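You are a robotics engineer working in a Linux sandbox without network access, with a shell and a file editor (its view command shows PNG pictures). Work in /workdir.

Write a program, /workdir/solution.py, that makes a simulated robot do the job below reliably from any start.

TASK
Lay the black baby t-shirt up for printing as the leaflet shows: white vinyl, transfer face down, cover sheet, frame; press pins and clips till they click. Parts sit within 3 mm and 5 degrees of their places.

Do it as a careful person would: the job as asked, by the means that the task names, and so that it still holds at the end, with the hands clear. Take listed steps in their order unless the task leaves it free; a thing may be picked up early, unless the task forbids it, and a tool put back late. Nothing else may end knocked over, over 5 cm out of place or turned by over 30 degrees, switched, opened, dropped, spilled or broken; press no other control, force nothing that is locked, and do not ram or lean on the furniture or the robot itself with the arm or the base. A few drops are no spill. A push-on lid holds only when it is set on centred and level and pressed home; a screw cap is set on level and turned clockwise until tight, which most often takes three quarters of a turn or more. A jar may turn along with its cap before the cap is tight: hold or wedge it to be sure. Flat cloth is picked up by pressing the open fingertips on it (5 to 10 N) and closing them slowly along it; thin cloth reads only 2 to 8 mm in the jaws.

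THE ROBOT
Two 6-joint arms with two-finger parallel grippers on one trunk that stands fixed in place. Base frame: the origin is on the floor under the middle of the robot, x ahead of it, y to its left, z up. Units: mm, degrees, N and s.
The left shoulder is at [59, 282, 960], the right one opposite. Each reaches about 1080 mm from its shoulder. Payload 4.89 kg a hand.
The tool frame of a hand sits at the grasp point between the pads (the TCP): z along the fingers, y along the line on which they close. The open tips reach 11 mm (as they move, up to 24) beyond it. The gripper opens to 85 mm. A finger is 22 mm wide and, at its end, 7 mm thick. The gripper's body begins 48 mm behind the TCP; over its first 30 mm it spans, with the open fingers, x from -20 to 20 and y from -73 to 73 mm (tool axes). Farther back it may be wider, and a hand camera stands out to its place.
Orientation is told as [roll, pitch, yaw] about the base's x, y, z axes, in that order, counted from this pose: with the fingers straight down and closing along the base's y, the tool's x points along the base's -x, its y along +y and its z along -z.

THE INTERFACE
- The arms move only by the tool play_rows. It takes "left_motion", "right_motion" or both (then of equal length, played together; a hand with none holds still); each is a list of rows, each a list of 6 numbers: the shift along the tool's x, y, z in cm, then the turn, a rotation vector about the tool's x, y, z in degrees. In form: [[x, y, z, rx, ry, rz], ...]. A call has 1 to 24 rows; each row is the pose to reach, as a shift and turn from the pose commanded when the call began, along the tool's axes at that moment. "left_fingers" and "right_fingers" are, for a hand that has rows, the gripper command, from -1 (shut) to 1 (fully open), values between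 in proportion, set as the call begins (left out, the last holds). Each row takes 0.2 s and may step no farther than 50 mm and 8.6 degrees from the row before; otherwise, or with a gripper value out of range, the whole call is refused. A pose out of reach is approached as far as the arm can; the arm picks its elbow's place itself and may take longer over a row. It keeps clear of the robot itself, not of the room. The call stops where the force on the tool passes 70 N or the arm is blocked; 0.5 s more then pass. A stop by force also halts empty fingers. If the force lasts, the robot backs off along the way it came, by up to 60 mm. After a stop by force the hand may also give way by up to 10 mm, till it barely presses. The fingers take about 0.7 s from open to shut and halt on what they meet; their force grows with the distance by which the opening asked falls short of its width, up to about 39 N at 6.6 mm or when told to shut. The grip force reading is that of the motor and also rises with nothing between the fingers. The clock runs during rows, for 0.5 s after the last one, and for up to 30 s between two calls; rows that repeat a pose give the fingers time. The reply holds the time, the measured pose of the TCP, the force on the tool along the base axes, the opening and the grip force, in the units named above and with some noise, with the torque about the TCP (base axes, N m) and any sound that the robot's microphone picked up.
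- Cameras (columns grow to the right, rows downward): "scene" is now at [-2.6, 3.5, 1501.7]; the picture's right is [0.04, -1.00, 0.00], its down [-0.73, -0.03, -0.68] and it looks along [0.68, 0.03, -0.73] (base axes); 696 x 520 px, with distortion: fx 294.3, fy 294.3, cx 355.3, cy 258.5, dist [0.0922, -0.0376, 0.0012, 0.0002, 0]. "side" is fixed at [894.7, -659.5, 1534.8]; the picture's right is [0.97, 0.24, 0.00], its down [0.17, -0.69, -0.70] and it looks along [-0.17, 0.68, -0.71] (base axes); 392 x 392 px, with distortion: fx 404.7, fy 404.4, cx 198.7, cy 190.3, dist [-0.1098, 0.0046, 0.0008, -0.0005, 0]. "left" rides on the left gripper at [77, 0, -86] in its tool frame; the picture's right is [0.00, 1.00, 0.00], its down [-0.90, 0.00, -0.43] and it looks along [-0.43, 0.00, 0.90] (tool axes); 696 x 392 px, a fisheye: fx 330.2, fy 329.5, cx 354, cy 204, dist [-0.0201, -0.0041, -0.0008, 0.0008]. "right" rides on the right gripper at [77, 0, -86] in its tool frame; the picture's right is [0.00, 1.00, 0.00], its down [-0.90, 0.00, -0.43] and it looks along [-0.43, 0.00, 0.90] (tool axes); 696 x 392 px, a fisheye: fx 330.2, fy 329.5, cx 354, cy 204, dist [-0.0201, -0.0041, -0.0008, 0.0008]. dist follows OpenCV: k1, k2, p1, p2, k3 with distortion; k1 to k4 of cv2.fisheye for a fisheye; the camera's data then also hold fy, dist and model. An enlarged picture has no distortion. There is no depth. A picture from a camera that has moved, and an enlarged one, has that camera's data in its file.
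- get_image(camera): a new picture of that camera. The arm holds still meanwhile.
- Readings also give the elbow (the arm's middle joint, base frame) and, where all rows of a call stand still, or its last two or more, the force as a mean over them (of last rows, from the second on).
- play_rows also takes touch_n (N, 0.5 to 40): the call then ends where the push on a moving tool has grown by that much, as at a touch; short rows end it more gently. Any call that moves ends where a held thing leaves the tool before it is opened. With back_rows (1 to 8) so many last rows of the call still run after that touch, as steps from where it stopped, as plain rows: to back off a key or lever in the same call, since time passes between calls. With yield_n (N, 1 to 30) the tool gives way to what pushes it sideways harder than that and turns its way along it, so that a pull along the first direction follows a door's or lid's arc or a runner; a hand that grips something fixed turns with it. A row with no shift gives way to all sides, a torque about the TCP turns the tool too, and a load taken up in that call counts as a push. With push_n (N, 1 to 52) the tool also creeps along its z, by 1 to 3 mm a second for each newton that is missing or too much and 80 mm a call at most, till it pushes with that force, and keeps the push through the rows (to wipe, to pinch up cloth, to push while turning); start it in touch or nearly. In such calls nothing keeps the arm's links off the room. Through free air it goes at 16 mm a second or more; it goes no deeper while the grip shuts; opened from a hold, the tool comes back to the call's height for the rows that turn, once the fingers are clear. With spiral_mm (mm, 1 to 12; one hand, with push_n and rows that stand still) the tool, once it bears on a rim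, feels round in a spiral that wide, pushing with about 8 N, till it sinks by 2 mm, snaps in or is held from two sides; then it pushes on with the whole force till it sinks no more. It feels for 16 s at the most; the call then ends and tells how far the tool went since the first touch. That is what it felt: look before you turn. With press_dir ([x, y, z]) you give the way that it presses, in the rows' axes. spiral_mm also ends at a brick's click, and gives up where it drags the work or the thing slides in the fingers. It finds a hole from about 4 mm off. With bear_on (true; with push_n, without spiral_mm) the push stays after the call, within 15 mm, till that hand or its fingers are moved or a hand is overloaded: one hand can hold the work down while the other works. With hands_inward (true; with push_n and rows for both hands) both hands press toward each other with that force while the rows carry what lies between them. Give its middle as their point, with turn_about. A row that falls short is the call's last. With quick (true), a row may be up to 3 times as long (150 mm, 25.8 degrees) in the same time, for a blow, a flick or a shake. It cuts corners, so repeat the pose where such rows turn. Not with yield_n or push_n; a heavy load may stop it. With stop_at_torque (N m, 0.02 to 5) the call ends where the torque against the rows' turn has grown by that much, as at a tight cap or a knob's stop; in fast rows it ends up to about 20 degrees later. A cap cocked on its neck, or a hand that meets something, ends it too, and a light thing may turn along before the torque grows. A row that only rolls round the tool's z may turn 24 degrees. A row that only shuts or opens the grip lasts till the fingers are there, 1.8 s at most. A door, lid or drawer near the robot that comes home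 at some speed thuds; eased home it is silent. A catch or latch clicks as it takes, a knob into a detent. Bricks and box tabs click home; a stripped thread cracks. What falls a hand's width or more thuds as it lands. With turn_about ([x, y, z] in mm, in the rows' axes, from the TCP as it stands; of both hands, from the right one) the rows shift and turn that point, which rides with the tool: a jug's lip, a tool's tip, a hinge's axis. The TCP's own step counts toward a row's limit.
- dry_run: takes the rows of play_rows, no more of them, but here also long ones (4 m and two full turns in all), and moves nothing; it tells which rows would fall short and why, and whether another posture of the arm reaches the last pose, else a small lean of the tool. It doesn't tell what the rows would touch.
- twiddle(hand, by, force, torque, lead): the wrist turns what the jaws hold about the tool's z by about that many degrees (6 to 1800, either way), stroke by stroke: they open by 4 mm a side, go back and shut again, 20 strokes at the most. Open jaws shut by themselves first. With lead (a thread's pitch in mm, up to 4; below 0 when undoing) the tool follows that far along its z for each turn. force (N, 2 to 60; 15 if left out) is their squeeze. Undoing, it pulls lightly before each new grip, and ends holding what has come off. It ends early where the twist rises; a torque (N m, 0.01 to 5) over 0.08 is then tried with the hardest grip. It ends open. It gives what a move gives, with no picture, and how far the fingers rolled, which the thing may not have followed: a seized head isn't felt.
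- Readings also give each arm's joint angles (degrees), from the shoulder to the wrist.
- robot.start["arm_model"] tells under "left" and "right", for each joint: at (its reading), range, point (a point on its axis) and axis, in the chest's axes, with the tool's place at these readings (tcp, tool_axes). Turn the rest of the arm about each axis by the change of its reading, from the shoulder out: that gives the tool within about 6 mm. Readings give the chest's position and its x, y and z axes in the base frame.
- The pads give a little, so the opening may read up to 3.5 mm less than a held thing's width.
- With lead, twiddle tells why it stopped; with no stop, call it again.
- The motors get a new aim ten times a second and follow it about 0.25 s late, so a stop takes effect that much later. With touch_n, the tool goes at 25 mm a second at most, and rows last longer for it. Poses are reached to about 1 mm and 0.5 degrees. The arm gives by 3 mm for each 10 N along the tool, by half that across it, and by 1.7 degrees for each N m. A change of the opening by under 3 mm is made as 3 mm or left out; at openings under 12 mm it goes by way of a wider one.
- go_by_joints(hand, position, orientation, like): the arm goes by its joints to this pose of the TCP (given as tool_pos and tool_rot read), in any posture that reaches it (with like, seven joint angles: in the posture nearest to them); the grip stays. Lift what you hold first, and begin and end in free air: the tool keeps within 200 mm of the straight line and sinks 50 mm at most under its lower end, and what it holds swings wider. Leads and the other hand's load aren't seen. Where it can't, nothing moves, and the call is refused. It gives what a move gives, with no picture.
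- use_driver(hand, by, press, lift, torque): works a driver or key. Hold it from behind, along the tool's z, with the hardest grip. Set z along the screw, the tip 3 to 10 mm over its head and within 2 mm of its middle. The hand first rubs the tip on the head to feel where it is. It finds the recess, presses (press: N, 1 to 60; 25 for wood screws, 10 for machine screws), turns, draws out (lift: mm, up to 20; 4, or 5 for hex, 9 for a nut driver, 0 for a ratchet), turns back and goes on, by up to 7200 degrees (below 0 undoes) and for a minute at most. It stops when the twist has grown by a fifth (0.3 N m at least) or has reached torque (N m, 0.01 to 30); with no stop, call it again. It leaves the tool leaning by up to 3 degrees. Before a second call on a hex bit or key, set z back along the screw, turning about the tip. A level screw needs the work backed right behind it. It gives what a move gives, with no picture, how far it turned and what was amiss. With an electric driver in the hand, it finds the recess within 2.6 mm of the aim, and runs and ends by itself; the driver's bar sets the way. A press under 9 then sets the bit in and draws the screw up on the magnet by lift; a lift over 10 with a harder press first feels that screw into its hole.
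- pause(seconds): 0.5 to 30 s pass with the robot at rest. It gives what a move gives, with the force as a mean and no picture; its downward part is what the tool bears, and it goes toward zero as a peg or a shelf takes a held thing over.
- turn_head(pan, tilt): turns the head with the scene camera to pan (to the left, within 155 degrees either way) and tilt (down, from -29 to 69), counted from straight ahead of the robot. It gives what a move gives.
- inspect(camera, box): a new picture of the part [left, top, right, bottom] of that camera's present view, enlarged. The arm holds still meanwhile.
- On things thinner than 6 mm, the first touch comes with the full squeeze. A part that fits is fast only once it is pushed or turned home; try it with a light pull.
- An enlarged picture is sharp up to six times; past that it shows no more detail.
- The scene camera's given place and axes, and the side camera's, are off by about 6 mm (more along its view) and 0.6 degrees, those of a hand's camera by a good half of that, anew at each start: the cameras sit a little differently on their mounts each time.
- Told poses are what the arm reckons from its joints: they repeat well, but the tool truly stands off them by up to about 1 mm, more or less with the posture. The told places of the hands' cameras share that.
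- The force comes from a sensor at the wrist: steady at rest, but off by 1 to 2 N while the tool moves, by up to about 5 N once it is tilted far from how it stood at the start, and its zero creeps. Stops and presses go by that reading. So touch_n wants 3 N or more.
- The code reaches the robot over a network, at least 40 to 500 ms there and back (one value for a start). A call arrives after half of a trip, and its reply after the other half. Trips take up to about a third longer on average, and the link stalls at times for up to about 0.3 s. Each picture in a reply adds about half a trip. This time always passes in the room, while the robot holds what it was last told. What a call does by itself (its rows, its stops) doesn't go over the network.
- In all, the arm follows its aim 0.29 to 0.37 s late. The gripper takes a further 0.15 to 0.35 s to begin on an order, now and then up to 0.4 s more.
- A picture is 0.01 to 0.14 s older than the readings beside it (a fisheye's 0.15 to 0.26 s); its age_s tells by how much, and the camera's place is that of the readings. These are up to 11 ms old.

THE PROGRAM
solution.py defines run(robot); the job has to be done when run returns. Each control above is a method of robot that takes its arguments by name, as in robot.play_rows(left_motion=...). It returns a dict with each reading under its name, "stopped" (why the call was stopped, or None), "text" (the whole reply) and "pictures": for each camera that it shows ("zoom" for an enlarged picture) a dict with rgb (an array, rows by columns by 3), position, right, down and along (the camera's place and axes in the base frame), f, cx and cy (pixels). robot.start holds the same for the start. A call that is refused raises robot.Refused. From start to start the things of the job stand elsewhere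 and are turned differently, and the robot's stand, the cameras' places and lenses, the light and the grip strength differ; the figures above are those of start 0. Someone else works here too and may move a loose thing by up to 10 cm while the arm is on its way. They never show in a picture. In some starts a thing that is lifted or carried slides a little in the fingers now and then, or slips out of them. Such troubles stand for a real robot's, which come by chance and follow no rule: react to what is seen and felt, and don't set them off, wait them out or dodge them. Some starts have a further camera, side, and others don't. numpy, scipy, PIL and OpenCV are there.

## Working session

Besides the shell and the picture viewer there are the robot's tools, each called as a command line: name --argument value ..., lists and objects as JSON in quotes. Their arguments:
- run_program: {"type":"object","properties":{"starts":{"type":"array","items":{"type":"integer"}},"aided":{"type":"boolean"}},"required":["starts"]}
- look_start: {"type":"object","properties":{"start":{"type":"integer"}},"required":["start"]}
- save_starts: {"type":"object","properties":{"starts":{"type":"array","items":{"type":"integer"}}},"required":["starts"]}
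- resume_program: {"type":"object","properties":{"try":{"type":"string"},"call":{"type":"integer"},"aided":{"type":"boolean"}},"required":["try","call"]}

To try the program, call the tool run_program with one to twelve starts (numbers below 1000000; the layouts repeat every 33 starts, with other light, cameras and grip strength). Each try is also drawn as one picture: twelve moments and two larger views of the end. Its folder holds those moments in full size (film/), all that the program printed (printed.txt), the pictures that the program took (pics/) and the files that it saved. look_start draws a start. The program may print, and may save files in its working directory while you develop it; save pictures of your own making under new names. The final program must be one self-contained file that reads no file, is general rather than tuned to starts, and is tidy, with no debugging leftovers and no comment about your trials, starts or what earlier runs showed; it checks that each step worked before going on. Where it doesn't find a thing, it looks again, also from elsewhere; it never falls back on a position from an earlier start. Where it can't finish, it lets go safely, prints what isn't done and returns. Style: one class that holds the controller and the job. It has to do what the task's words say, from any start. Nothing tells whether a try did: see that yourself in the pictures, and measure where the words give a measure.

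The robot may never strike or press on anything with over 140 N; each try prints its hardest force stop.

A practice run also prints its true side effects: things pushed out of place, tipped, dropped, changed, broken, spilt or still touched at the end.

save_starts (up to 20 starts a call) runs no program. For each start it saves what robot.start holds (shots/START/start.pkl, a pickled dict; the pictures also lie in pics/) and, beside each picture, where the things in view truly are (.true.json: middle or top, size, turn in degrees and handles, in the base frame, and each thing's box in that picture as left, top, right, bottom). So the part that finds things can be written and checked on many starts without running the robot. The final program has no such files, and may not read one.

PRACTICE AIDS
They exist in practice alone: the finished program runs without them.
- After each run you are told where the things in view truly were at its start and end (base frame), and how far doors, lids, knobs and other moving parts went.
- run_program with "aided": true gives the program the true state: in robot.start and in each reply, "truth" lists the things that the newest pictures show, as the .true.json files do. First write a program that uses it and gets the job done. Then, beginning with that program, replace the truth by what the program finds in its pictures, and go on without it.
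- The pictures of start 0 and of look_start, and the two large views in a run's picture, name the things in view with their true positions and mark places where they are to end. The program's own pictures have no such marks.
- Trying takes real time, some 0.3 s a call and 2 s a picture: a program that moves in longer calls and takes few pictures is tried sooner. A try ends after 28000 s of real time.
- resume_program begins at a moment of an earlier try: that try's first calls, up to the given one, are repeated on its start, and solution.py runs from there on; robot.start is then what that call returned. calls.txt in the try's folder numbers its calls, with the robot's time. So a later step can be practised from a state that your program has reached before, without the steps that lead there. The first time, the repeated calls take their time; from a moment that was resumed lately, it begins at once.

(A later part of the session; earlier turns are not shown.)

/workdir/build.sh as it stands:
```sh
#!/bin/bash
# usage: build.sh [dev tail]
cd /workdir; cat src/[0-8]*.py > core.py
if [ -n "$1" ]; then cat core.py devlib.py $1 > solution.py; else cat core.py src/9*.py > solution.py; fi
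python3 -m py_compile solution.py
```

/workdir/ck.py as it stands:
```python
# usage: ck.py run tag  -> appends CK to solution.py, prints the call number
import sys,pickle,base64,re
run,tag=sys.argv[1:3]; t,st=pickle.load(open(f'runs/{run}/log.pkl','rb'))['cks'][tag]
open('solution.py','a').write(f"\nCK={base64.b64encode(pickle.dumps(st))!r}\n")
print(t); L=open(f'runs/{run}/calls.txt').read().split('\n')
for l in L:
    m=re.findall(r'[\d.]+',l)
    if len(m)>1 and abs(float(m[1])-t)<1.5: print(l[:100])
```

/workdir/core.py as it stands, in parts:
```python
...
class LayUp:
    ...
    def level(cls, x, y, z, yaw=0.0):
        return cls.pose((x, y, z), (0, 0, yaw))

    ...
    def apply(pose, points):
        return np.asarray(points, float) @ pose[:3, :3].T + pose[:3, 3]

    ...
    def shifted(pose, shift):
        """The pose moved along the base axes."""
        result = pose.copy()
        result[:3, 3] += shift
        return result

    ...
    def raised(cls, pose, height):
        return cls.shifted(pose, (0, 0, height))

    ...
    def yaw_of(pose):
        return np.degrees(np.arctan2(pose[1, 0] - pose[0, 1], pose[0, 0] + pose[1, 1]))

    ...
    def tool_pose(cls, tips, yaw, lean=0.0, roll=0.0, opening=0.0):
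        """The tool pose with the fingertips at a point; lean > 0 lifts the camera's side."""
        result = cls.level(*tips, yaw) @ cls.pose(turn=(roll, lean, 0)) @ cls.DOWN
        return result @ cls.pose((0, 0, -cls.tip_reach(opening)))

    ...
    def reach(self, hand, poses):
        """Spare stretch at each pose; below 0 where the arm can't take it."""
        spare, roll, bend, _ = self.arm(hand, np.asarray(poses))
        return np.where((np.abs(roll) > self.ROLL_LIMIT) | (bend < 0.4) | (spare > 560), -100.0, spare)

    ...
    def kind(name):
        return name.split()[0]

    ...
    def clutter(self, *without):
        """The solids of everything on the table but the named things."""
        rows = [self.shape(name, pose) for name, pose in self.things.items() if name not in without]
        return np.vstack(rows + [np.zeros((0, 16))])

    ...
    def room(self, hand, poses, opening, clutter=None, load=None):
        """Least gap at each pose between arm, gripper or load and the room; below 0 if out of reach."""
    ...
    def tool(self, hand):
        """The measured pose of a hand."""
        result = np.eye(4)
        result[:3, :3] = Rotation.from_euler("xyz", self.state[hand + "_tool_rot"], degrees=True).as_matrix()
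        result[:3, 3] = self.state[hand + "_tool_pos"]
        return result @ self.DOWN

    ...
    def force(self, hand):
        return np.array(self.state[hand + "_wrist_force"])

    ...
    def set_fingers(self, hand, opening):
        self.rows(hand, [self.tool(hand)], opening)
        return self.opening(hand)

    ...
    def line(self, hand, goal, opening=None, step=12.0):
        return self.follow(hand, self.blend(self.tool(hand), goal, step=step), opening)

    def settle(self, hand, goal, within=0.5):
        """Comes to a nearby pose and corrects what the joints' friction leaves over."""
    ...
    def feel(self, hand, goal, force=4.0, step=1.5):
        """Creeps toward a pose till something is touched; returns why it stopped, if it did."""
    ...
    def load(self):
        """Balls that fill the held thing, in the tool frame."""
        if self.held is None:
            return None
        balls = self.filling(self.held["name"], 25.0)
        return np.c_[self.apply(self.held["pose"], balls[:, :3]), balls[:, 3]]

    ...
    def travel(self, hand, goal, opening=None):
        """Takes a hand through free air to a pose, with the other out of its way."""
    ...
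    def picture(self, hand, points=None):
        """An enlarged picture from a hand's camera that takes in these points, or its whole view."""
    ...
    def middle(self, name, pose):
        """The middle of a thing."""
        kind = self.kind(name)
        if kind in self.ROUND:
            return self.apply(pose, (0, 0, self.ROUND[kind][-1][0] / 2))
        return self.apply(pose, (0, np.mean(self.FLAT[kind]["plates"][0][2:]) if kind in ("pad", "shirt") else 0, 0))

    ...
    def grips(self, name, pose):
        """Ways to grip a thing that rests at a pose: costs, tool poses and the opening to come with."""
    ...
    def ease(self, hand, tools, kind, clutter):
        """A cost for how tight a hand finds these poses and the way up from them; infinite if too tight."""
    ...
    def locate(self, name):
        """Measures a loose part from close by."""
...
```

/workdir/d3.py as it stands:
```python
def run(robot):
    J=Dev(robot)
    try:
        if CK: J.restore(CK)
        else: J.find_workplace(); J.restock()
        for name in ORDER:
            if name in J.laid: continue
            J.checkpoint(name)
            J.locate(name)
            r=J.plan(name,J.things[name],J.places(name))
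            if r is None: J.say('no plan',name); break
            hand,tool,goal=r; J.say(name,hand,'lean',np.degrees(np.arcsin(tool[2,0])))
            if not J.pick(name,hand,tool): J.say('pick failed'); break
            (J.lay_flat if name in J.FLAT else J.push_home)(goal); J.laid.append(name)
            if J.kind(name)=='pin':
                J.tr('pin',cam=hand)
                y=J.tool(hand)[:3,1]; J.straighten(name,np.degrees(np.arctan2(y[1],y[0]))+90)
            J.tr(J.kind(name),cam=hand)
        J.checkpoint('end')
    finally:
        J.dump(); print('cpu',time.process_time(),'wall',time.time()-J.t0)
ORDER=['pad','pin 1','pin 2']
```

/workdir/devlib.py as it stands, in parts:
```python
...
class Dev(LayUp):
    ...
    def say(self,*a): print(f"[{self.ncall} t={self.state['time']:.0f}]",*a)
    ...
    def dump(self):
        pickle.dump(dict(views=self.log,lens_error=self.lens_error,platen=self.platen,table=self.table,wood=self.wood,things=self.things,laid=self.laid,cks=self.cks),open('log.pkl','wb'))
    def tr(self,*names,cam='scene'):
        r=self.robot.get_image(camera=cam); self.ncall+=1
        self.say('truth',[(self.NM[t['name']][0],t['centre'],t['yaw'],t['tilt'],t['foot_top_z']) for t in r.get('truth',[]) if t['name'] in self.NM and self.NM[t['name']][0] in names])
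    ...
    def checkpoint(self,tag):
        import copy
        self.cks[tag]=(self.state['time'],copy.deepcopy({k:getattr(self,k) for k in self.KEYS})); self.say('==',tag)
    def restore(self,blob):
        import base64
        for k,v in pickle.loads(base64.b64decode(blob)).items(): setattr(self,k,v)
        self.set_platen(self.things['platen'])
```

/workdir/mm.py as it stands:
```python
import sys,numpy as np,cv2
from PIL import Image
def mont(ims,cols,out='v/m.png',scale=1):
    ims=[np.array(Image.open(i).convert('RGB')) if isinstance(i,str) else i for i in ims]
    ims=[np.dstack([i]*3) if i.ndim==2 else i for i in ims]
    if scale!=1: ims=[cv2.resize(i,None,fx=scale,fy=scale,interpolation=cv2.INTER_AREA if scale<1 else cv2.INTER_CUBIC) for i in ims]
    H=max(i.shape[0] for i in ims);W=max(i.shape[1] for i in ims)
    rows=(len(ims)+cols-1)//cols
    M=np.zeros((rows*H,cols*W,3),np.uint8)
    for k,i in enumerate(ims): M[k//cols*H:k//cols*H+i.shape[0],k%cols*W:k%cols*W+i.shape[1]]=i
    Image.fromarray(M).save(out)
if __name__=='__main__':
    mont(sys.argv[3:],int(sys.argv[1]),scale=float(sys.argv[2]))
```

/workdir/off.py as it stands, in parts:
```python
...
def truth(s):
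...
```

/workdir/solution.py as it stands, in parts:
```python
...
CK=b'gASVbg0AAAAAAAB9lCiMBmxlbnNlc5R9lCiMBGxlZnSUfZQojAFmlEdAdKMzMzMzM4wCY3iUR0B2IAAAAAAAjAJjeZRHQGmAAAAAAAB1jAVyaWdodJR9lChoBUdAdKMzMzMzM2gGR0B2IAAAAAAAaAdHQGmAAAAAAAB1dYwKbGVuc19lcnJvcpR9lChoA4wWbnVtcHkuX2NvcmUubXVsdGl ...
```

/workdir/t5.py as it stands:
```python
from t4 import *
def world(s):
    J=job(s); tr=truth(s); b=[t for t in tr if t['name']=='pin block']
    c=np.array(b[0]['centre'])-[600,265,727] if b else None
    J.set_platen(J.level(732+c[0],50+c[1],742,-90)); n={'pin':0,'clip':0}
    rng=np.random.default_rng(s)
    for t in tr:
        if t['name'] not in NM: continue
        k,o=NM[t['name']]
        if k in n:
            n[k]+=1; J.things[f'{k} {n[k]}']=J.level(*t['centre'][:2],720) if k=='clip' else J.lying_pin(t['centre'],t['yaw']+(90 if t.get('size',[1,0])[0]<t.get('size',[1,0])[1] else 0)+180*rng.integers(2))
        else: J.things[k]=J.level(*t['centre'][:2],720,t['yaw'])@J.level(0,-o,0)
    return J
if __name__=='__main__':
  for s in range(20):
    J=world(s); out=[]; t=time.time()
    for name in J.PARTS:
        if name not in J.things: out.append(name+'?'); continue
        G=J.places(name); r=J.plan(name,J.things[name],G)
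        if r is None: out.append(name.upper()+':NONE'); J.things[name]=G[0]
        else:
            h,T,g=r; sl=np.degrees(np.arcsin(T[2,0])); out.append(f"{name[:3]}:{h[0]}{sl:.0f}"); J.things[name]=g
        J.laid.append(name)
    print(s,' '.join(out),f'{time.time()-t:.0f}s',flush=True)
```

resume_program --try "015_start18" --call 165 --aided true

```text
start 18: the program ran to its end; ended at 418 s after 38 calls; force stops 0; side effects: none; picture: runs/016_start18/film.png
truly, at the start (base frame, mm): silicone pad middle [783.0, 159.0, 732.0], turned -90.0 degrees; black baby t-shirt middle [988.0, 144.0, 735.0], turned -92.0 degrees; white vinyl sheet middle [836.0, -322.0, 729.0], turned -88.0 degrees; sunrise transfer card middle [980.0, -322.0, 729.0], turned -91.0 degrees; brown cover sheet middle [689.0, -321.0, 729.0], turned -95.0 degrees; hold-down frame middle [959.0, -96.0, 732.0], turned -76.0 degrees; register pin middle [674.0, -10.0, 726.0], turned 69.0 degrees; register pin middle [611.0, -197.0, 726.0], turned -145.0 degrees; push clip middle [823.0, 33.0, 729.0], turned -54.0 degrees; push clip middle [626.0, -62.0, 729.0], turned -124.0 degrees; push clip middle [849.0, -212.0, 729.0], turned 63.0 degrees; push clip middle [686.0, 42.0, 729.0], turned -9.0 degrees; microfibre cloth middle [782.0, 452.0, 903.0], its own corners [[658.0, 322.0, 903.0], [902.0, 326.0, 904.0], [900.0, 573.0, 903.0], [657.0, 569.0, 904.0]], 100% lying open; pin block middle [650.0, 115.0, 727.0], turned -90.0 degrees; sponge middle [960.0, 340.0, 916.0]; grooved post middle [900.0, -532.0, 802.0], turned -90.0 degrees
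truly, at the end (base frame, mm): silicone pad middle [806.0, -101.0, 755.0], turned -90.0 degrees; black baby t-shirt middle [848.0, 139.0, 735.0], turned -109.0 degrees; white vinyl sheet middle [836.0, -322.0, 729.0], turned -88.0 degrees; sunrise transfer card middle [980.0, -322.0, 729.0], turned -91.0 degrees; brown cover sheet middle [689.0, -321.0, 729.0], turned -95.0 degrees; hold-down frame middle [959.0, -96.0, 732.0], turned -76.0 degrees; register pin middle [782.0, -173.0, 756.0], turned -91.0 degrees; register pin middle [782.0, -27.0, 756.0], turned -138.0 degrees; push clip middle [823.0, 33.0, 729.0], turned -54.0 degrees; push clip middle [626.0, -62.0, 729.0], turned -124.0 degrees; push clip middle [849.0, -212.0, 729.0], turned 63.0 degrees; push clip middle [686.0, 42.0, 729.0], turned -9.0 degrees; sponge middle [960.0, 340.0, 916.0]; pin block middle [650.0, 115.0, 727.0], turned -90.0 degrees; microfibre cloth middle [782.0, 452.0, 903.0], its own corners [[658.0, 322.0, 903.0], [902.0, 326.0, 904.0], [900.0, 573.0, 903.0], [657.0, 569.0, 904.0]], 100% lying open; small spray bottle middle [1100.0, 370.0, 1012.0], turned -90.0 degrees
[2 t=347] [959.23 145.7  720.16 -91.56   0.  ]
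[2 t=347] grip 330 45 -25
[8 t=370]    >> stopped in row 9 (left hand): TOUCH
[8 t=370] touch 0.013595119541378153
[13 t=376] F [-0.4 -0.5  9.7] -0.9864048804586218
[15 t=379] [891.8 137.3 751.1] F [ 2.1 -0.7  8.7] [-0.16, -0.31, 0.1]
[16 t=381] [855.  137.7 751. ] F [4.3 0.3 9.4] [-0.25, -0.38, 0.06]
[17 t=384] [817.  139.9 750.9] F [ 1.4 -0.9  9.8] [-0.21, -0.31, 0.1]
[18 t=386] [779.2 140.8 751.2] F [ 4.4 -0.5  7.8] [-0.2, -0.25, 0.12]
[20 t=388] want [837.72 149.93 720.16] -91.5595736151033
[21 t=388] truth [('shirt', [849.0, 138.0, 735.0], -109.0, 0, [720.0, 750.0])]
[23 t=391] == a
[23 t=391] grip 90 0 15
[26 t=402]    >> stopped in row 9 (left hand): TOUCH
[26 t=402] touch -0.004422894694016577
[29 t=405] F [-2.5  1.8  9.5] -0.5044228946940166
[31 t=408] [837.4 143.6 748.3] F [0.3 0.2 8.3] [0.02, 0.12, 0.21]
[32 t=410] [837.1 145.  748.2] F [ 1.3 -1.2  8.8] [-0.06, 0.13, 0.22]
[33 t=412] [838.  144.9 748.3] F [ 0.3 -1.5  8.3] [0.01, 0.06, 0.2]
[35 t=415] want [846.06 134.92 720.23] -138.73707053810566
[36 t=415] truth [('shirt', [848.0, 139.0, 735.0], -109.0, 0, [720.0, 750.0])]
[38 t=418] == b
```

```bash
cd /workdir && cat > d4.py <<'E'
def run(robot):
    J=Dev(robot); J.restore(CK); name='shirt'; hand='left'
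    try:
        J.locate(name); P=J.things[name]; Q=J.shifted(P,(-170,5,0)); cl=J.clutter(name); opts=[]; op=50.
        x,y,turn,w,_,top=J.FLAT[name]['tabs'][0]
        for flip,lean in itertools.product((90,270),range(-60,61,6)):
            height=5+11*abs(np.sin(np.radians(lean))); along=-np.tan(np.radians(lean))*(top-height)/2
            g=J.level(x,y,0,turn+flip)@J.tool_pose((along,0,height),0,lean,0,w)
            gap=J.room(hand,[P@g,Q@g,J.raised(P@g,50),J.raised(Q@g,50)],op,cl).min()
            print(flip,lean,round(gap,1),J.reach(hand,[P@g]).round(),end=' | ')
            if gap>3: opts.append((abs(lean)+100/gap,flip,lean,g))
        c,flip,lean,g=min(opts,key=lambda o:o[0]); J.say('grip',flip,lean)
        J.travel(hand,J.raised(P@g,50),op); J.picture(hand); J.line(hand,J.raised(P@g,26)); J.settle(hand,J.raised(P@g,26)); f0=J.force(hand)
        J.feel(hand,P@g); J.picture(hand)
        J.say(J.set_fingers(hand,w-4),J.state['left_grip_force'],J.force(hand)-f0); J.tr('shirt')
        J.line(hand,J.raised(P@g,40),step=5); J.say(J.force(hand)-f0); J.tr('shirt'); J.picture(hand)
        J.line(hand,J.raised(Q@g,40),step=8); J.tr('shirt'); robot.inspect(camera='scene',box=[240,130,400,290])
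        J.line(hand,J.raised(Q@g,10),step=8); J.feel(hand,J.raised(Q@g,-5)); J.say(J.tool(hand)[:3,3]-(Q@g)[:3,3])
        J.set_fingers(hand,op); J.line(hand,J.raised(Q@g,50)); J.things[name]=Q; J.say('want',J.apply(Q,(0,28.5,0)),J.yaw_of(Q)); J.tr('shirt',cam=hand)
        J.checkpoint('end')
    finally: J.dump()
E
./build.sh d4.py && python3 ck.py 015_start18 end
```

```text
343.1
164 343.1 s play_rows
165 343.4 s get_image
```

resume_program --try "015_start18" --call 165 --aided true

```text
start 18: the program crashed; ended at 348 s after 2 calls; force stops 0; side effects: none; picture: runs/017_start18/film.png
truly, at the start (base frame, mm): silicone pad middle [783.0, 159.0, 732.0], turned -90.0 degrees; black baby t-shirt middle [988.0, 144.0, 735.0], turned -92.0 degrees; white vinyl sheet middle [836.0, -322.0, 729.0], turned -88.0 degrees; sunrise transfer card middle [980.0, -322.0, 729.0], turned -91.0 degrees; brown cover sheet middle [689.0, -321.0, 729.0], turned -95.0 degrees; hold-down frame middle [959.0, -96.0, 732.0], turned -76.0 degrees; register pin middle [674.0, -10.0, 726.0], turned 69.0 degrees; register pin middle [611.0, -197.0, 726.0], turned -145.0 degrees; push clip middle [823.0, 33.0, 729.0], turned -54.0 degrees; push clip middle [626.0, -62.0, 729.0], turned -124.0 degrees; push clip middle [849.0, -212.0, 729.0], turned 63.0 degrees; push clip middle [686.0, 42.0, 729.0], turned -9.0 degrees; microfibre cloth middle [782.0, 452.0, 903.0], its own corners [[658.0, 322.0, 903.0], [902.0, 326.0, 904.0], [900.0, 573.0, 903.0], [657.0, 569.0, 904.0]], 100% lying open; pin block middle [650.0, 115.0, 727.0], turned -90.0 degrees; sponge middle [960.0, 340.0, 916.0]; grooved post middle [900.0, -532.0, 802.0], turned -90.0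 degrees
truly, at the end (base frame, mm): silicone pad middle [806.0, -101.0, 755.0], turned -90.0 degrees; black baby t-shirt middle [988.0, 144.0, 735.0], turned -92.0 degrees; white vinyl sheet middle [836.0, -322.0, 729.0], turned -88.0 degrees; sunrise transfer card middle [980.0, -322.0, 729.0], turned -91.0 degrees; brown cover sheet middle [689.0, -321.0, 729.0], turned -95.0 degrees; hold-down frame middle [959.0, -96.0, 732.0], turned -76.0 degrees; register pin middle [782.0, -173.0, 756.0], turned -91.0 degrees; register pin middle [782.0, -27.0, 756.0], turned -138.0 degrees; push clip middle [823.0, 33.0, 729.0], turned -54.0 degrees; push clip middle [626.0, -62.0, 729.0], turned -124.0 degrees; push clip middle [849.0, -212.0, 729.0], turned 63.0 degrees; push clip middle [686.0, 42.0, 729.0], turned -9.0 degrees; sponge middle [960.0, 340.0, 916.0]; small spray bottle middle [1100.0, 370.0, 1012.0], turned -90.0 degrees; pin block middle [650.0, 115.0, 727.0], turned -90.0 degrees; microfibre cloth middle [782.0, 452.0, 903.0], its own corners [[658.0, 322.0, 903.0], [902.0, 326.0, 904.0], [900.0, 573.0, 903.0], [657.0, 569.0, 904.0]], 100% lying open
90 -60 -117.1 [11.] | 90 -54 -118.4 [14.] | 90 -48 -101.2 [11.] | 90 -42 -86.5 [5.] | 90 -36 -100.0 [-6.] | 90 -30 -100.0 [-20.] | 90 -24 -100.0 [-37.] | 90 -18 -100.0 [-57.] | 90 -12 -100.0 [-80.] | 90 -6 -100.0 [-104.] | 90 0 -100.0 [-130.] | 90 6 -100.0 [-157.] | 90 12 -100.0 [-184.] | 90 18 -100.0 [-212.] | 90 24 -100.0 [-240.] | 90 30 -100.0 [-268.] | 90 36 -100.0 [-296.] | 90 42 -100.0 [-322.] | 90 48 -100.0 [-347.] | 90 54 -100.0 [-370.] | 90 60 -100.0 [-392.] | 270 -60 -100.0 [-100.] | 270 -54 -100.0 [-100.] | 270 -48 -100.0 [-100.] | 270 -42 -100.0 [-100.] | 270 -36 -100.0 [-100.] | 270 -30 -100.0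 [-100.] | 270 -24 -100.0 [-100.] | 270 -18 -100.0 [-100.] | 270 -12 -100.0 [-100.] | 270 -6 -100.0 [-100.] | 270 0 -100.0 [-100.] | 270 6 -100.0 [-100.] | 270 12 -100.0 [-100.] | 270 18 -100.0 [-100.] | 270 24 -100.0 [-100.] | 270 30 -100.0 [-100.] | 270 36 -100.0 [-100.] | 270 42 -100.0 [-100.] | 270 48 -100.0 [-100.] | 270 54 -100.0 [-100.] | 270 60 -100.0 [-100.] | Traceback (most recent call last):
  File "<frozen runpy>", line 203, in _run_module_as_main
  File "<frozen runpy>", line 88, in _run_code
  File "solution.py", line 1430, in run
    c,flip,lean,g=min(opts,key=lambda o:o[0]); J.say('grip',flip,lean)
                  ~~~^^^^^^^^^^^^^^^^^^^^^^^^
ValueError: min() iterable argument is empty
```

```bash
cd /workdir && ls runs/016_start18/pics/*zoom.png | tail -8; python3 mm.py 4 0.55 $(ls runs/016_start18/pics/*zoom.png | tail -7) runs/016_start18/film/06*
```

```text
runs/016_start18/pics/205_zoom.png
runs/016_start18/pics/219_zoom.png
runs/016_start18/pics/224_zoom.png
runs/016_start18/pics/228_zoom.png
runs/016_start18/pics/236_zoom.png
runs/016_start18/pics/240_zoom.png
runs/016_start18/pics/244_zoom.png
```

View /workdir/v/m.png

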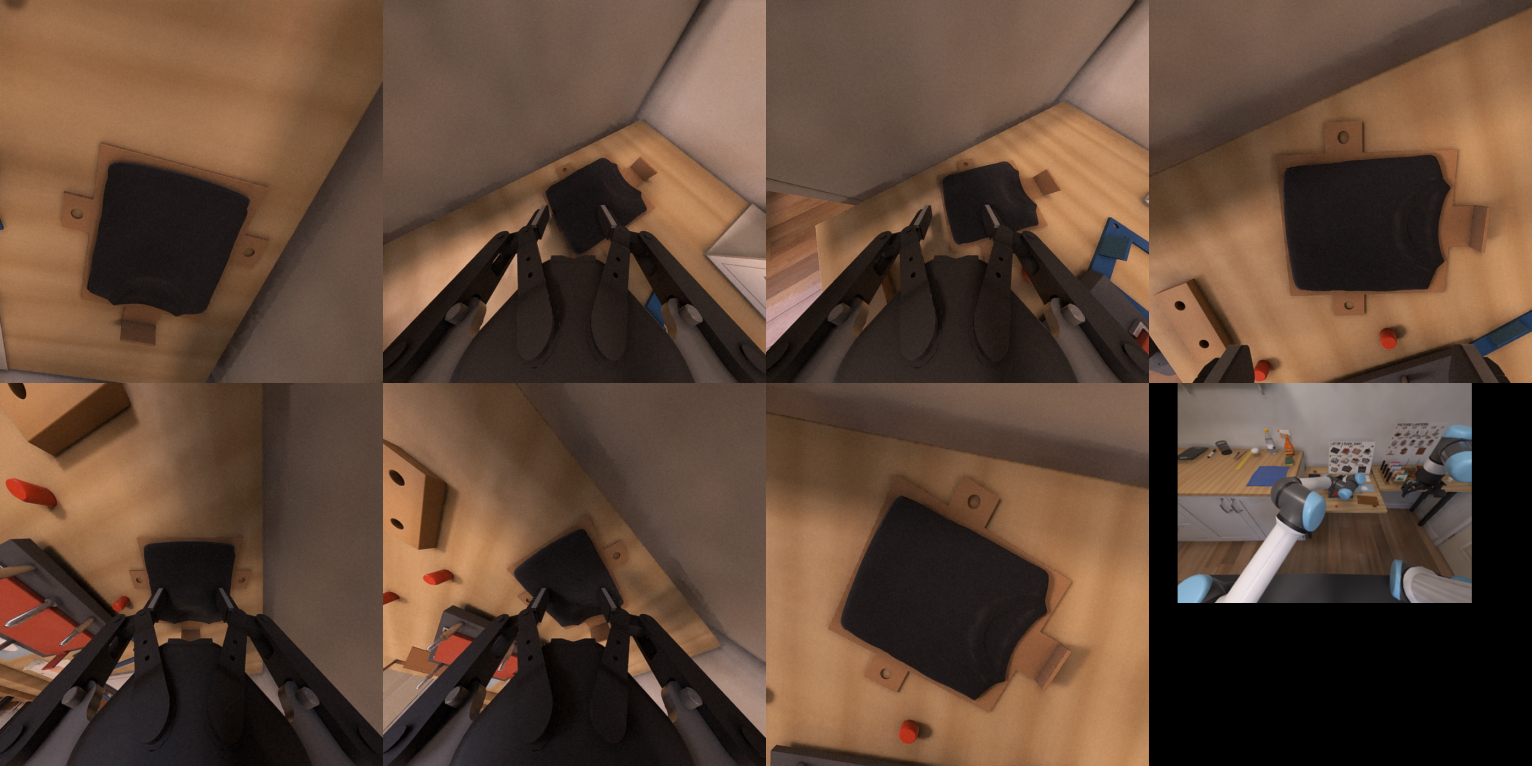

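```bash
cd /workdir && sed -i 's/Q=J.shifted(P,(-170,5,0))/Q=J.level(*P[:3,3]+[-20,0,0],-90)/; s/print(flip,lean,round(gap,1),J.reach(hand,\[P@g\]).round(),end=. | .)/pass/' d4.py && ./build.sh d4.py && python3 ck.py 016_start18 b; tail -1 runs/016_start18/calls.txt
```

```text
417.9
202 417.9 s play_rows
203 418.1 s inspect
203 418.1 s inspect
```

resume_program --try "016_start18" --call 203 --aided true

```text
start 18: the program ran to its end; ended at 449 s after 21 calls; force stops 0; side effects: none; picture: runs/018_start18/film.png
truly, at the start (base frame, mm): silicone pad middle [783.0, 159.0, 732.0], turned -90.0 degrees; black baby t-shirt middle [988.0, 144.0, 735.0], turned -92.0 degrees; white vinyl sheet middle [836.0, -322.0, 729.0], turned -88.0 degrees; sunrise transfer card middle [980.0, -322.0, 729.0], turned -91.0 degrees; brown cover sheet middle [689.0, -321.0, 729.0], turned -95.0 degrees; hold-down frame middle [959.0, -96.0, 732.0], turned -76.0 degrees; register pin middle [674.0, -10.0, 726.0], turned 69.0 degrees; register pin middle [611.0, -197.0, 726.0], turned -145.0 degrees; push clip middle [823.0, 33.0, 729.0], turned -54.0 degrees; push clip middle [626.0, -62.0, 729.0], turned -124.0 degrees; push clip middle [849.0, -212.0, 729.0], turned 63.0 degrees; push clip middle [686.0, 42.0, 729.0], turned -9.0 degrees; microfibre cloth middle [782.0, 452.0, 903.0], its own corners [[658.0, 322.0, 903.0], [902.0, 326.0, 904.0], [900.0, 573.0, 903.0], [657.0, 569.0, 904.0]], 100% lying open; pin block middle [650.0, 115.0, 727.0], turned -90.0 degrees; sponge middle [960.0, 340.0, 916.0]; grooved post middle [900.0, -532.0, 802.0], turned -90.0 degrees
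truly, at the end (base frame, mm): silicone pad middle [806.0, -101.0, 755.0], turned -90.0 degrees; black baby t-shirt middle [830.0, 148.0, 735.0], turned -90.0 degrees; white vinyl sheet middle [836.0, -322.0, 729.0], turned -88.0 degrees; sunrise transfer card middle [980.0, -322.0, 729.0], turned -91.0 degrees; brown cover sheet middle [689.0, -321.0, 729.0], turned -95.0 degrees; hold-down frame middle [959.0, -96.0, 732.0], turned -76.0 degrees; register pin middle [782.0, -173.0, 756.0], turned -91.0 degrees; register pin middle [782.0, -27.0, 756.0], turned -138.0 degrees; push clip middle [823.0, 33.0, 729.0], turned -54.0 degrees; push clip middle [626.0, -62.0, 729.0], turned -124.0 degrees; push clip middle [849.0, -212.0, 729.0], turned 63.0 degrees; push clip middle [686.0, 42.0, 729.0], turned -9.0 degrees; sponge middle [960.0, 340.0, 916.0]; pin block middle [650.0, 115.0, 727.0], turned -90.0 degrees; small spray bottle middle [1100.0, 370.0, 1012.0], turned -90.0 degrees; microfibre cloth middle [782.0, 452.0, 903.0], its own corners [[658.0, 322.0, 903.0], [902.0, 326.0, 904.0], [900.0, 573.0, 903.0], [657.0, 569.0, 904.0]], 100% lying open
[2 t=420] grip 90 -6
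[9 t=434] 35.9 24.4 [0.1 0.7 0.1]
[10 t=434] truth [('shirt', [848.0, 139.0, 735.0], -109.0, 0, [720.0, 750.0])]
[11 t=437] [-0.2  0.2 -1.4]
[12 t=437] truth [('shirt', [849.0, 139.0, 775.0], -109.0, 0, [759.0, 790.0])]
[15 t=440] truth [('shirt', [830.0, 149.0, 775.0], -91.0, 0, [759.0, 791.0])]
[17 t=445]    >> stopped in row 10 (left hand): TOUCH
[17 t=445] [0.74 0.16 0.12]
[19 t=448] want [830.02 148.84 719.99] -90.0
[20 t=448] truth [('shirt', [830.0, 148.0, 735.0], -90.0, 0, [720.0, 750.0])]
[20 t=448] == end
```

```bash
cd /workdir && sed -i "s/^ORDER=.*/ORDER=LayUp.PARTS/" d3.py && ./build.sh d3.py && python3 ck.py 018_start18 end; tail -1 runs/018_start18/calls.txt
```

```text
448.3
223 448.3 s play_rows
224 448.5 s get_image
224 448.5 s get_image
```

resume_program --try "018_start18" --call 224 --aided true

```text
start 18: the program ran to its end; ended at 453 s after 2 calls; force stops 0; side effects: none; picture: runs/019_start18/film.png
truly, at the start (base frame, mm): silicone pad middle [783.0, 159.0, 732.0], turned -90.0 degrees; black baby t-shirt middle [988.0, 144.0, 735.0], turned -92.0 degrees; white vinyl sheet middle [836.0, -322.0, 729.0], turned -88.0 degrees; sunrise transfer card middle [980.0, -322.0, 729.0], turned -91.0 degrees; brown cover sheet middle [689.0, -321.0, 729.0], turned -95.0 degrees; hold-down frame middle [959.0, -96.0, 732.0], turned -76.0 degrees; register pin middle [674.0, -10.0, 726.0], turned 69.0 degrees; register pin middle [611.0, -197.0, 726.0], turned -145.0 degrees; push clip middle [823.0, 33.0, 729.0], turned -54.0 degrees; push clip middle [626.0, -62.0, 729.0], turned -124.0 degrees; push clip middle [849.0, -212.0, 729.0], turned 63.0 degrees; push clip middle [686.0, 42.0, 729.0], turned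 -9.0 degrees; microfibre cloth middle [782.0, 452.0, 903.0], its own corners [[658.0, 322.0, 903.0], [902.0, 326.0, 904.0], [900.0, 573.0, 903.0], [657.0, 569.0, 904.0]], 100% lying open; pin block middle [650.0, 115.0, 727.0], turned -90.0 degrees; sponge middle [960.0, 340.0, 916.0]; grooved post middle [900.0, -532.0, 802.0], turned -90.0 degrees
truly, at the end (base frame, mm): silicone pad middle [806.0, -101.0, 755.0], turned -90.0 degrees; black baby t-shirt middle [830.0, 148.0, 735.0], turned -90.0 degrees; white vinyl sheet middle [836.0, -322.0, 729.0], turned -88.0 degrees; sunrise transfer card middle [980.0, -322.0, 729.0], turned -91.0 degrees; brown cover sheet middle [689.0, -321.0, 729.0], turned -95.0 degrees; hold-down frame middle [959.0, -96.0, 732.0], turned -76.0 degrees; register pin middle [782.0, -173.0, 756.0], turned -91.0 degrees; register pin middle [782.0, -27.0, 756.0], turned -138.0 degrees; push clip middle [823.0, 33.0, 729.0], turned -54.0 degrees; push clip middle [626.0, -62.0, 729.0], turned -124.0 degrees; push clip middle [849.0, -212.0, 729.0], turned 63.0 degrees; push clip middle [686.0, 42.0, 729.0], turned -9.0 degrees; pin block middle [650.0, 115.0, 727.0], turned -90.0 degrees; sponge middle [960.0, 340.0, 916.0]; microfibre cloth middle [782.0, 452.0, 903.0], its own corners [[658.0, 322.0, 903.0], [902.0, 326.0, 904.0], [900.0, 573.0, 903.0], [657.0, 569.0, 904.0]], 100% lying open; small spray bottle middle [1100.0, 370.0, 1012.0], turned -90.0 degrees
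[0 t=448] == shirt
[2 t=452] no plan shirt
[2 t=452] == end
cpu 1.008227254 wall 4.064547538757324
```

```bash
cd /workdir && cat t4.py | head -30; cat > /tmp/a.py <<'E'
from t4 import *
J,V=load('009_start18')
for v in V:
    if 'pin 2' in v['things'] and 'pin 1' in v['things']: th=v['things']
for n in ('pin 1','pin 2'):
    P=th[n]; print(J.middle(n,P),np.degrees(np.arctan2(P[1,2],P[0,2])))
print([t for t in truth(18) if 'register' in t['name']])
J,V=load('008_start12')
for n in ('pin 1','pin 2'):
    P=J.things[n]; print(J.middle(n,P),np.degrees(np.arctan2(P[1,2],P[0,2])))
print([t for t in truth(12) if 'register' in t['name']])
for s in range(20): print(s,[sum(t['name']==n for t in truth(s)) for n in ('register pin','push clip')],end='; ')
E
PYTHONPATH=/workdir python3 /tmp/a.py
```

```text
from off import *
import sys,time
NM={'silicone pad':('pad',24.5),'black baby t-shirt':('shirt',28.5),'white vinyl sheet':('vinyl',-10),'sunrise transfer card':('transfer',-10),'brown cover sheet':('cover',-10),'hold-down frame':('frame',0),'pin block':('block',0),'register pin':('pin',0),'push clip':('clip',0)}
def compare(J,tr):
    out=[]
    for t in tr:
        if t['name'] not in NM: continue
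        k,o=NM[t['name']]; c=np.array(t['centre'])
        cand=[(n,p) for n,p in J.things.items() if J.kind(n)==k]
        if not cand: out.append(f'{k}:MISSING'); continue
        f=lambda n,p:(J.middle(n,p) if k in J.ROUND else J.apply(p,(0,o,0)))
        n,p=min(cand,key=lambda x:np.linalg.norm(f(*x)[:2]-c[:2])); e=np.linalg.norm(f(n,p)[:2]-c[:2])
        m=180 if k in('frame','block') else 360
        out.append(f'{k}:{e:.1f}'+('' if k in J.ROUND else f"/{(J.yaw_of(p)-t['yaw']+m/2)%m-m/2:.0f}"))
    return ' '.join(out)
if __name__=='__main__':
  for r in sys.argv[2:]:
    J,V=load(r); S=[v for v in V if 'survey' in v['tag']][:6]; t=time.time(); J.laid=[]
    miss=J.take_stock(S); print(r,miss,round(time.time()-t,1),compare(J,truth(int(r.split('start')[1])%33)))
    if sys.argv[1]=='v':
        for n,sc in J.dbg: print('    ',n,np.array(sc).round(2).tolist())Traceback (most recent call last):
  File "/tmp/a.py", line 1, in <module>
    from t4 import *
  File "/workdir/t4.py", line 1, in <module>
    from off import *
  File "/workdir/off.py", line 1, in <module>
    from core import *
  File "/workdir/core.py", line 11, in <module>
    import cv2
ModuleNotFoundError: No module named 'cv2'
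```

```bash
cd /workdir && python3 - < /tmp/a.py
```

```text
[672.54 -10.84 725.82] 72.64154530528117
[ 610.89 -197.51  725.7 ] -145.61427138284674
[{'name': 'register pin', 'centre': [674.0, -10.0, 726.0], 'size': [13.0, 13.0, 47.0], 'yaw': 69.0, 'tilt': 95, 'foot_top_z': [717.0, 734.0], 'box': [178, 282, 200, 293]}, {'name': 'register pin', 'centre': [611.0, -197.0, 726.0], 'size': [13.0, 13.0, 47.0], 'yaw': -145.0, 'tilt': 95, 'foot_top_z': [717.0, 734.0], 'box': [259, 254, 280, 261]}]
[683.4  248.85 726.54] -67.99073071461741
[609.    17.65 726.49] 119.7982874092407
[{'name': 'register pin', 'centre': [612.0, 17.0, 726.0], 'size': [13.0, 13.0, 47.0], 'yaw': 121.0, 'tilt': 95, 'foot_top_z': [717.0, 734.0], 'box': [154, 174, 160, 185]}, {'name': 'register pin', 'centre': [685.0, 249.0, 726.0], 'size': [13.0, 13.0, 47.0], 'yaw': -69.0, 'tilt': 95, 'foot_top_z': [717.0, 734.0], 'box': [201, 128, 206, 139]}]
0 [2, 4]; 1 [2, 4]; 2 [2, 4]; 3 [2, 4]; 4 [2, 4]; 5 [2, 4]; 6 [2, 4]; 7 [2, 4]; 8 [2, 4]; 9 [2, 4]; 10 [2, 4]; 11 [2, 4]; 12 [2, 4]; 13 [2, 4]; 14 [2, 4]; 15 [2, 4]; 16 [2, 4]; 17 [2, 4]; 18 [2, 4]; 19 [2, 4]; 
```

```bash
cd /workdir && sed -i "s/t\['yaw'\]+(90 if.*rng.integers(2))/t['yaw'])/" t5.py && grep -n lying t5.py && python3 - <<'E'
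from t5 import *
for s in range(20):
    J=world(s); out=[]; inv=np.linalg.inv(J.things['platen'])
    for name in J.PARTS:
        k=J.kind(name)
        if k not in J.ROUND: continue
        c,T=J.grips(name,J.things[name])
        cl=J.clutter(name,'pad') if k=='pin' else J.clutter(name,*J.FLAT,'pin 1','pin 2')
        n=[np.isfinite(J.ease(h,T,k,cl)).sum() for h in J.HANDS]
        m=J.apply(inv,J.middle(name,J.things[name]))
        edge=np.hypot(max(abs(m[0])-102,0),max(-70-m[1],m[1]-106,0))
        if sum(n)<6 or edge<14: out.append(f"{name} n={n} at {m[:2].round()} edge {edge:.0f}"+(f" head {np.degrees(np.arctan2(J.things[name][1,2],J.things[name][0,2]))+90:.0f}" if k=='pin' else ''))
    print(s,out,flush=True)
E
```

```text
11:            n[k]+=1; J.things[f'{k} {n[k]}']=J.level(*t['centre'][:2],720) if k=='clip' else J.lying_pin(t['centre'],t['yaw'])
0 ['clip 1 n=[np.int64(6), np.int64(11)] at [111.  42.] edge 9', 'clip 4 n=[np.int64(3), np.int64(0)] at [-54. 114.] edge 8']
1 ['pin 2 n=[np.int64(0), np.int64(0)] at [-40. -82.] edge 12 head -17']
2 ['pin 2 n=[np.int64(0), np.int64(0)] at [-332. -125.] edge 236 head 165', 'clip 3 n=[np.int64(60), np.int64(67)] at [-25. -83.] edge 13']
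3 ['clip 2 n=[np.int64(16), np.int64(2)] at [-112.  -45.] edge 10']
4 []
5 []
6 ['pin 1 n=[np.int64(0), np.int64(0)] at [-39. -79.] edge 9 head 188', 'pin 2 n=[np.int64(0), np.int64(0)] at [-116.    6.] edge 14 head 69']
7 []
8 ['pin 2 n=[np.int64(0), np.int64(0)] at [-10. -89.] edge 19 head -9', 'clip 4 n=[np.int64(26), np.int64(0)] at [-113.   49.] edge 11']
9 []
10 ['clip 2 n=[np.int64(9), np.int64(9)] at [-64. -78.] edge 8']
11 ['pin 2 n=[np.int64(0), np.int64(0)] at [-335.   58.] edge 233 head 171', 'clip 3 n=[np.int64(16), np.int64(24)] at [-114.   -3.] edge 12', 'clip 4 n=[np.int64(6), np.int64(10)] at [-111.  -48.] edge 9']
12 ['clip 2 n=[np.int64(4), np.int64(4)] at [-110.    2.] edge 8']
13 ['clip 3 n=[np.int64(9), np.int64(9)] at [  7. -78.] edge 8']
14 ['clip 2 n=[np.int64(68), np.int64(134)] at [-111.  -68.] edge 9', 'clip 4 n=[np.int64(0), np.int64(34)] at [113.  -4.] edge 11']
15 ['pin 2 n=[np.int64(0), np.int64(0)] at [-119.    9.] edge 17 head 270']
16 []
17 ['pin 1 n=[np.int64(0), np.int64(0)] at [ 11. -76.] edge 6 head 6']
18 ['clip 3 n=[np.int64(0), np.int64(18)] at [112.  67.] edge 10']
19 []
```

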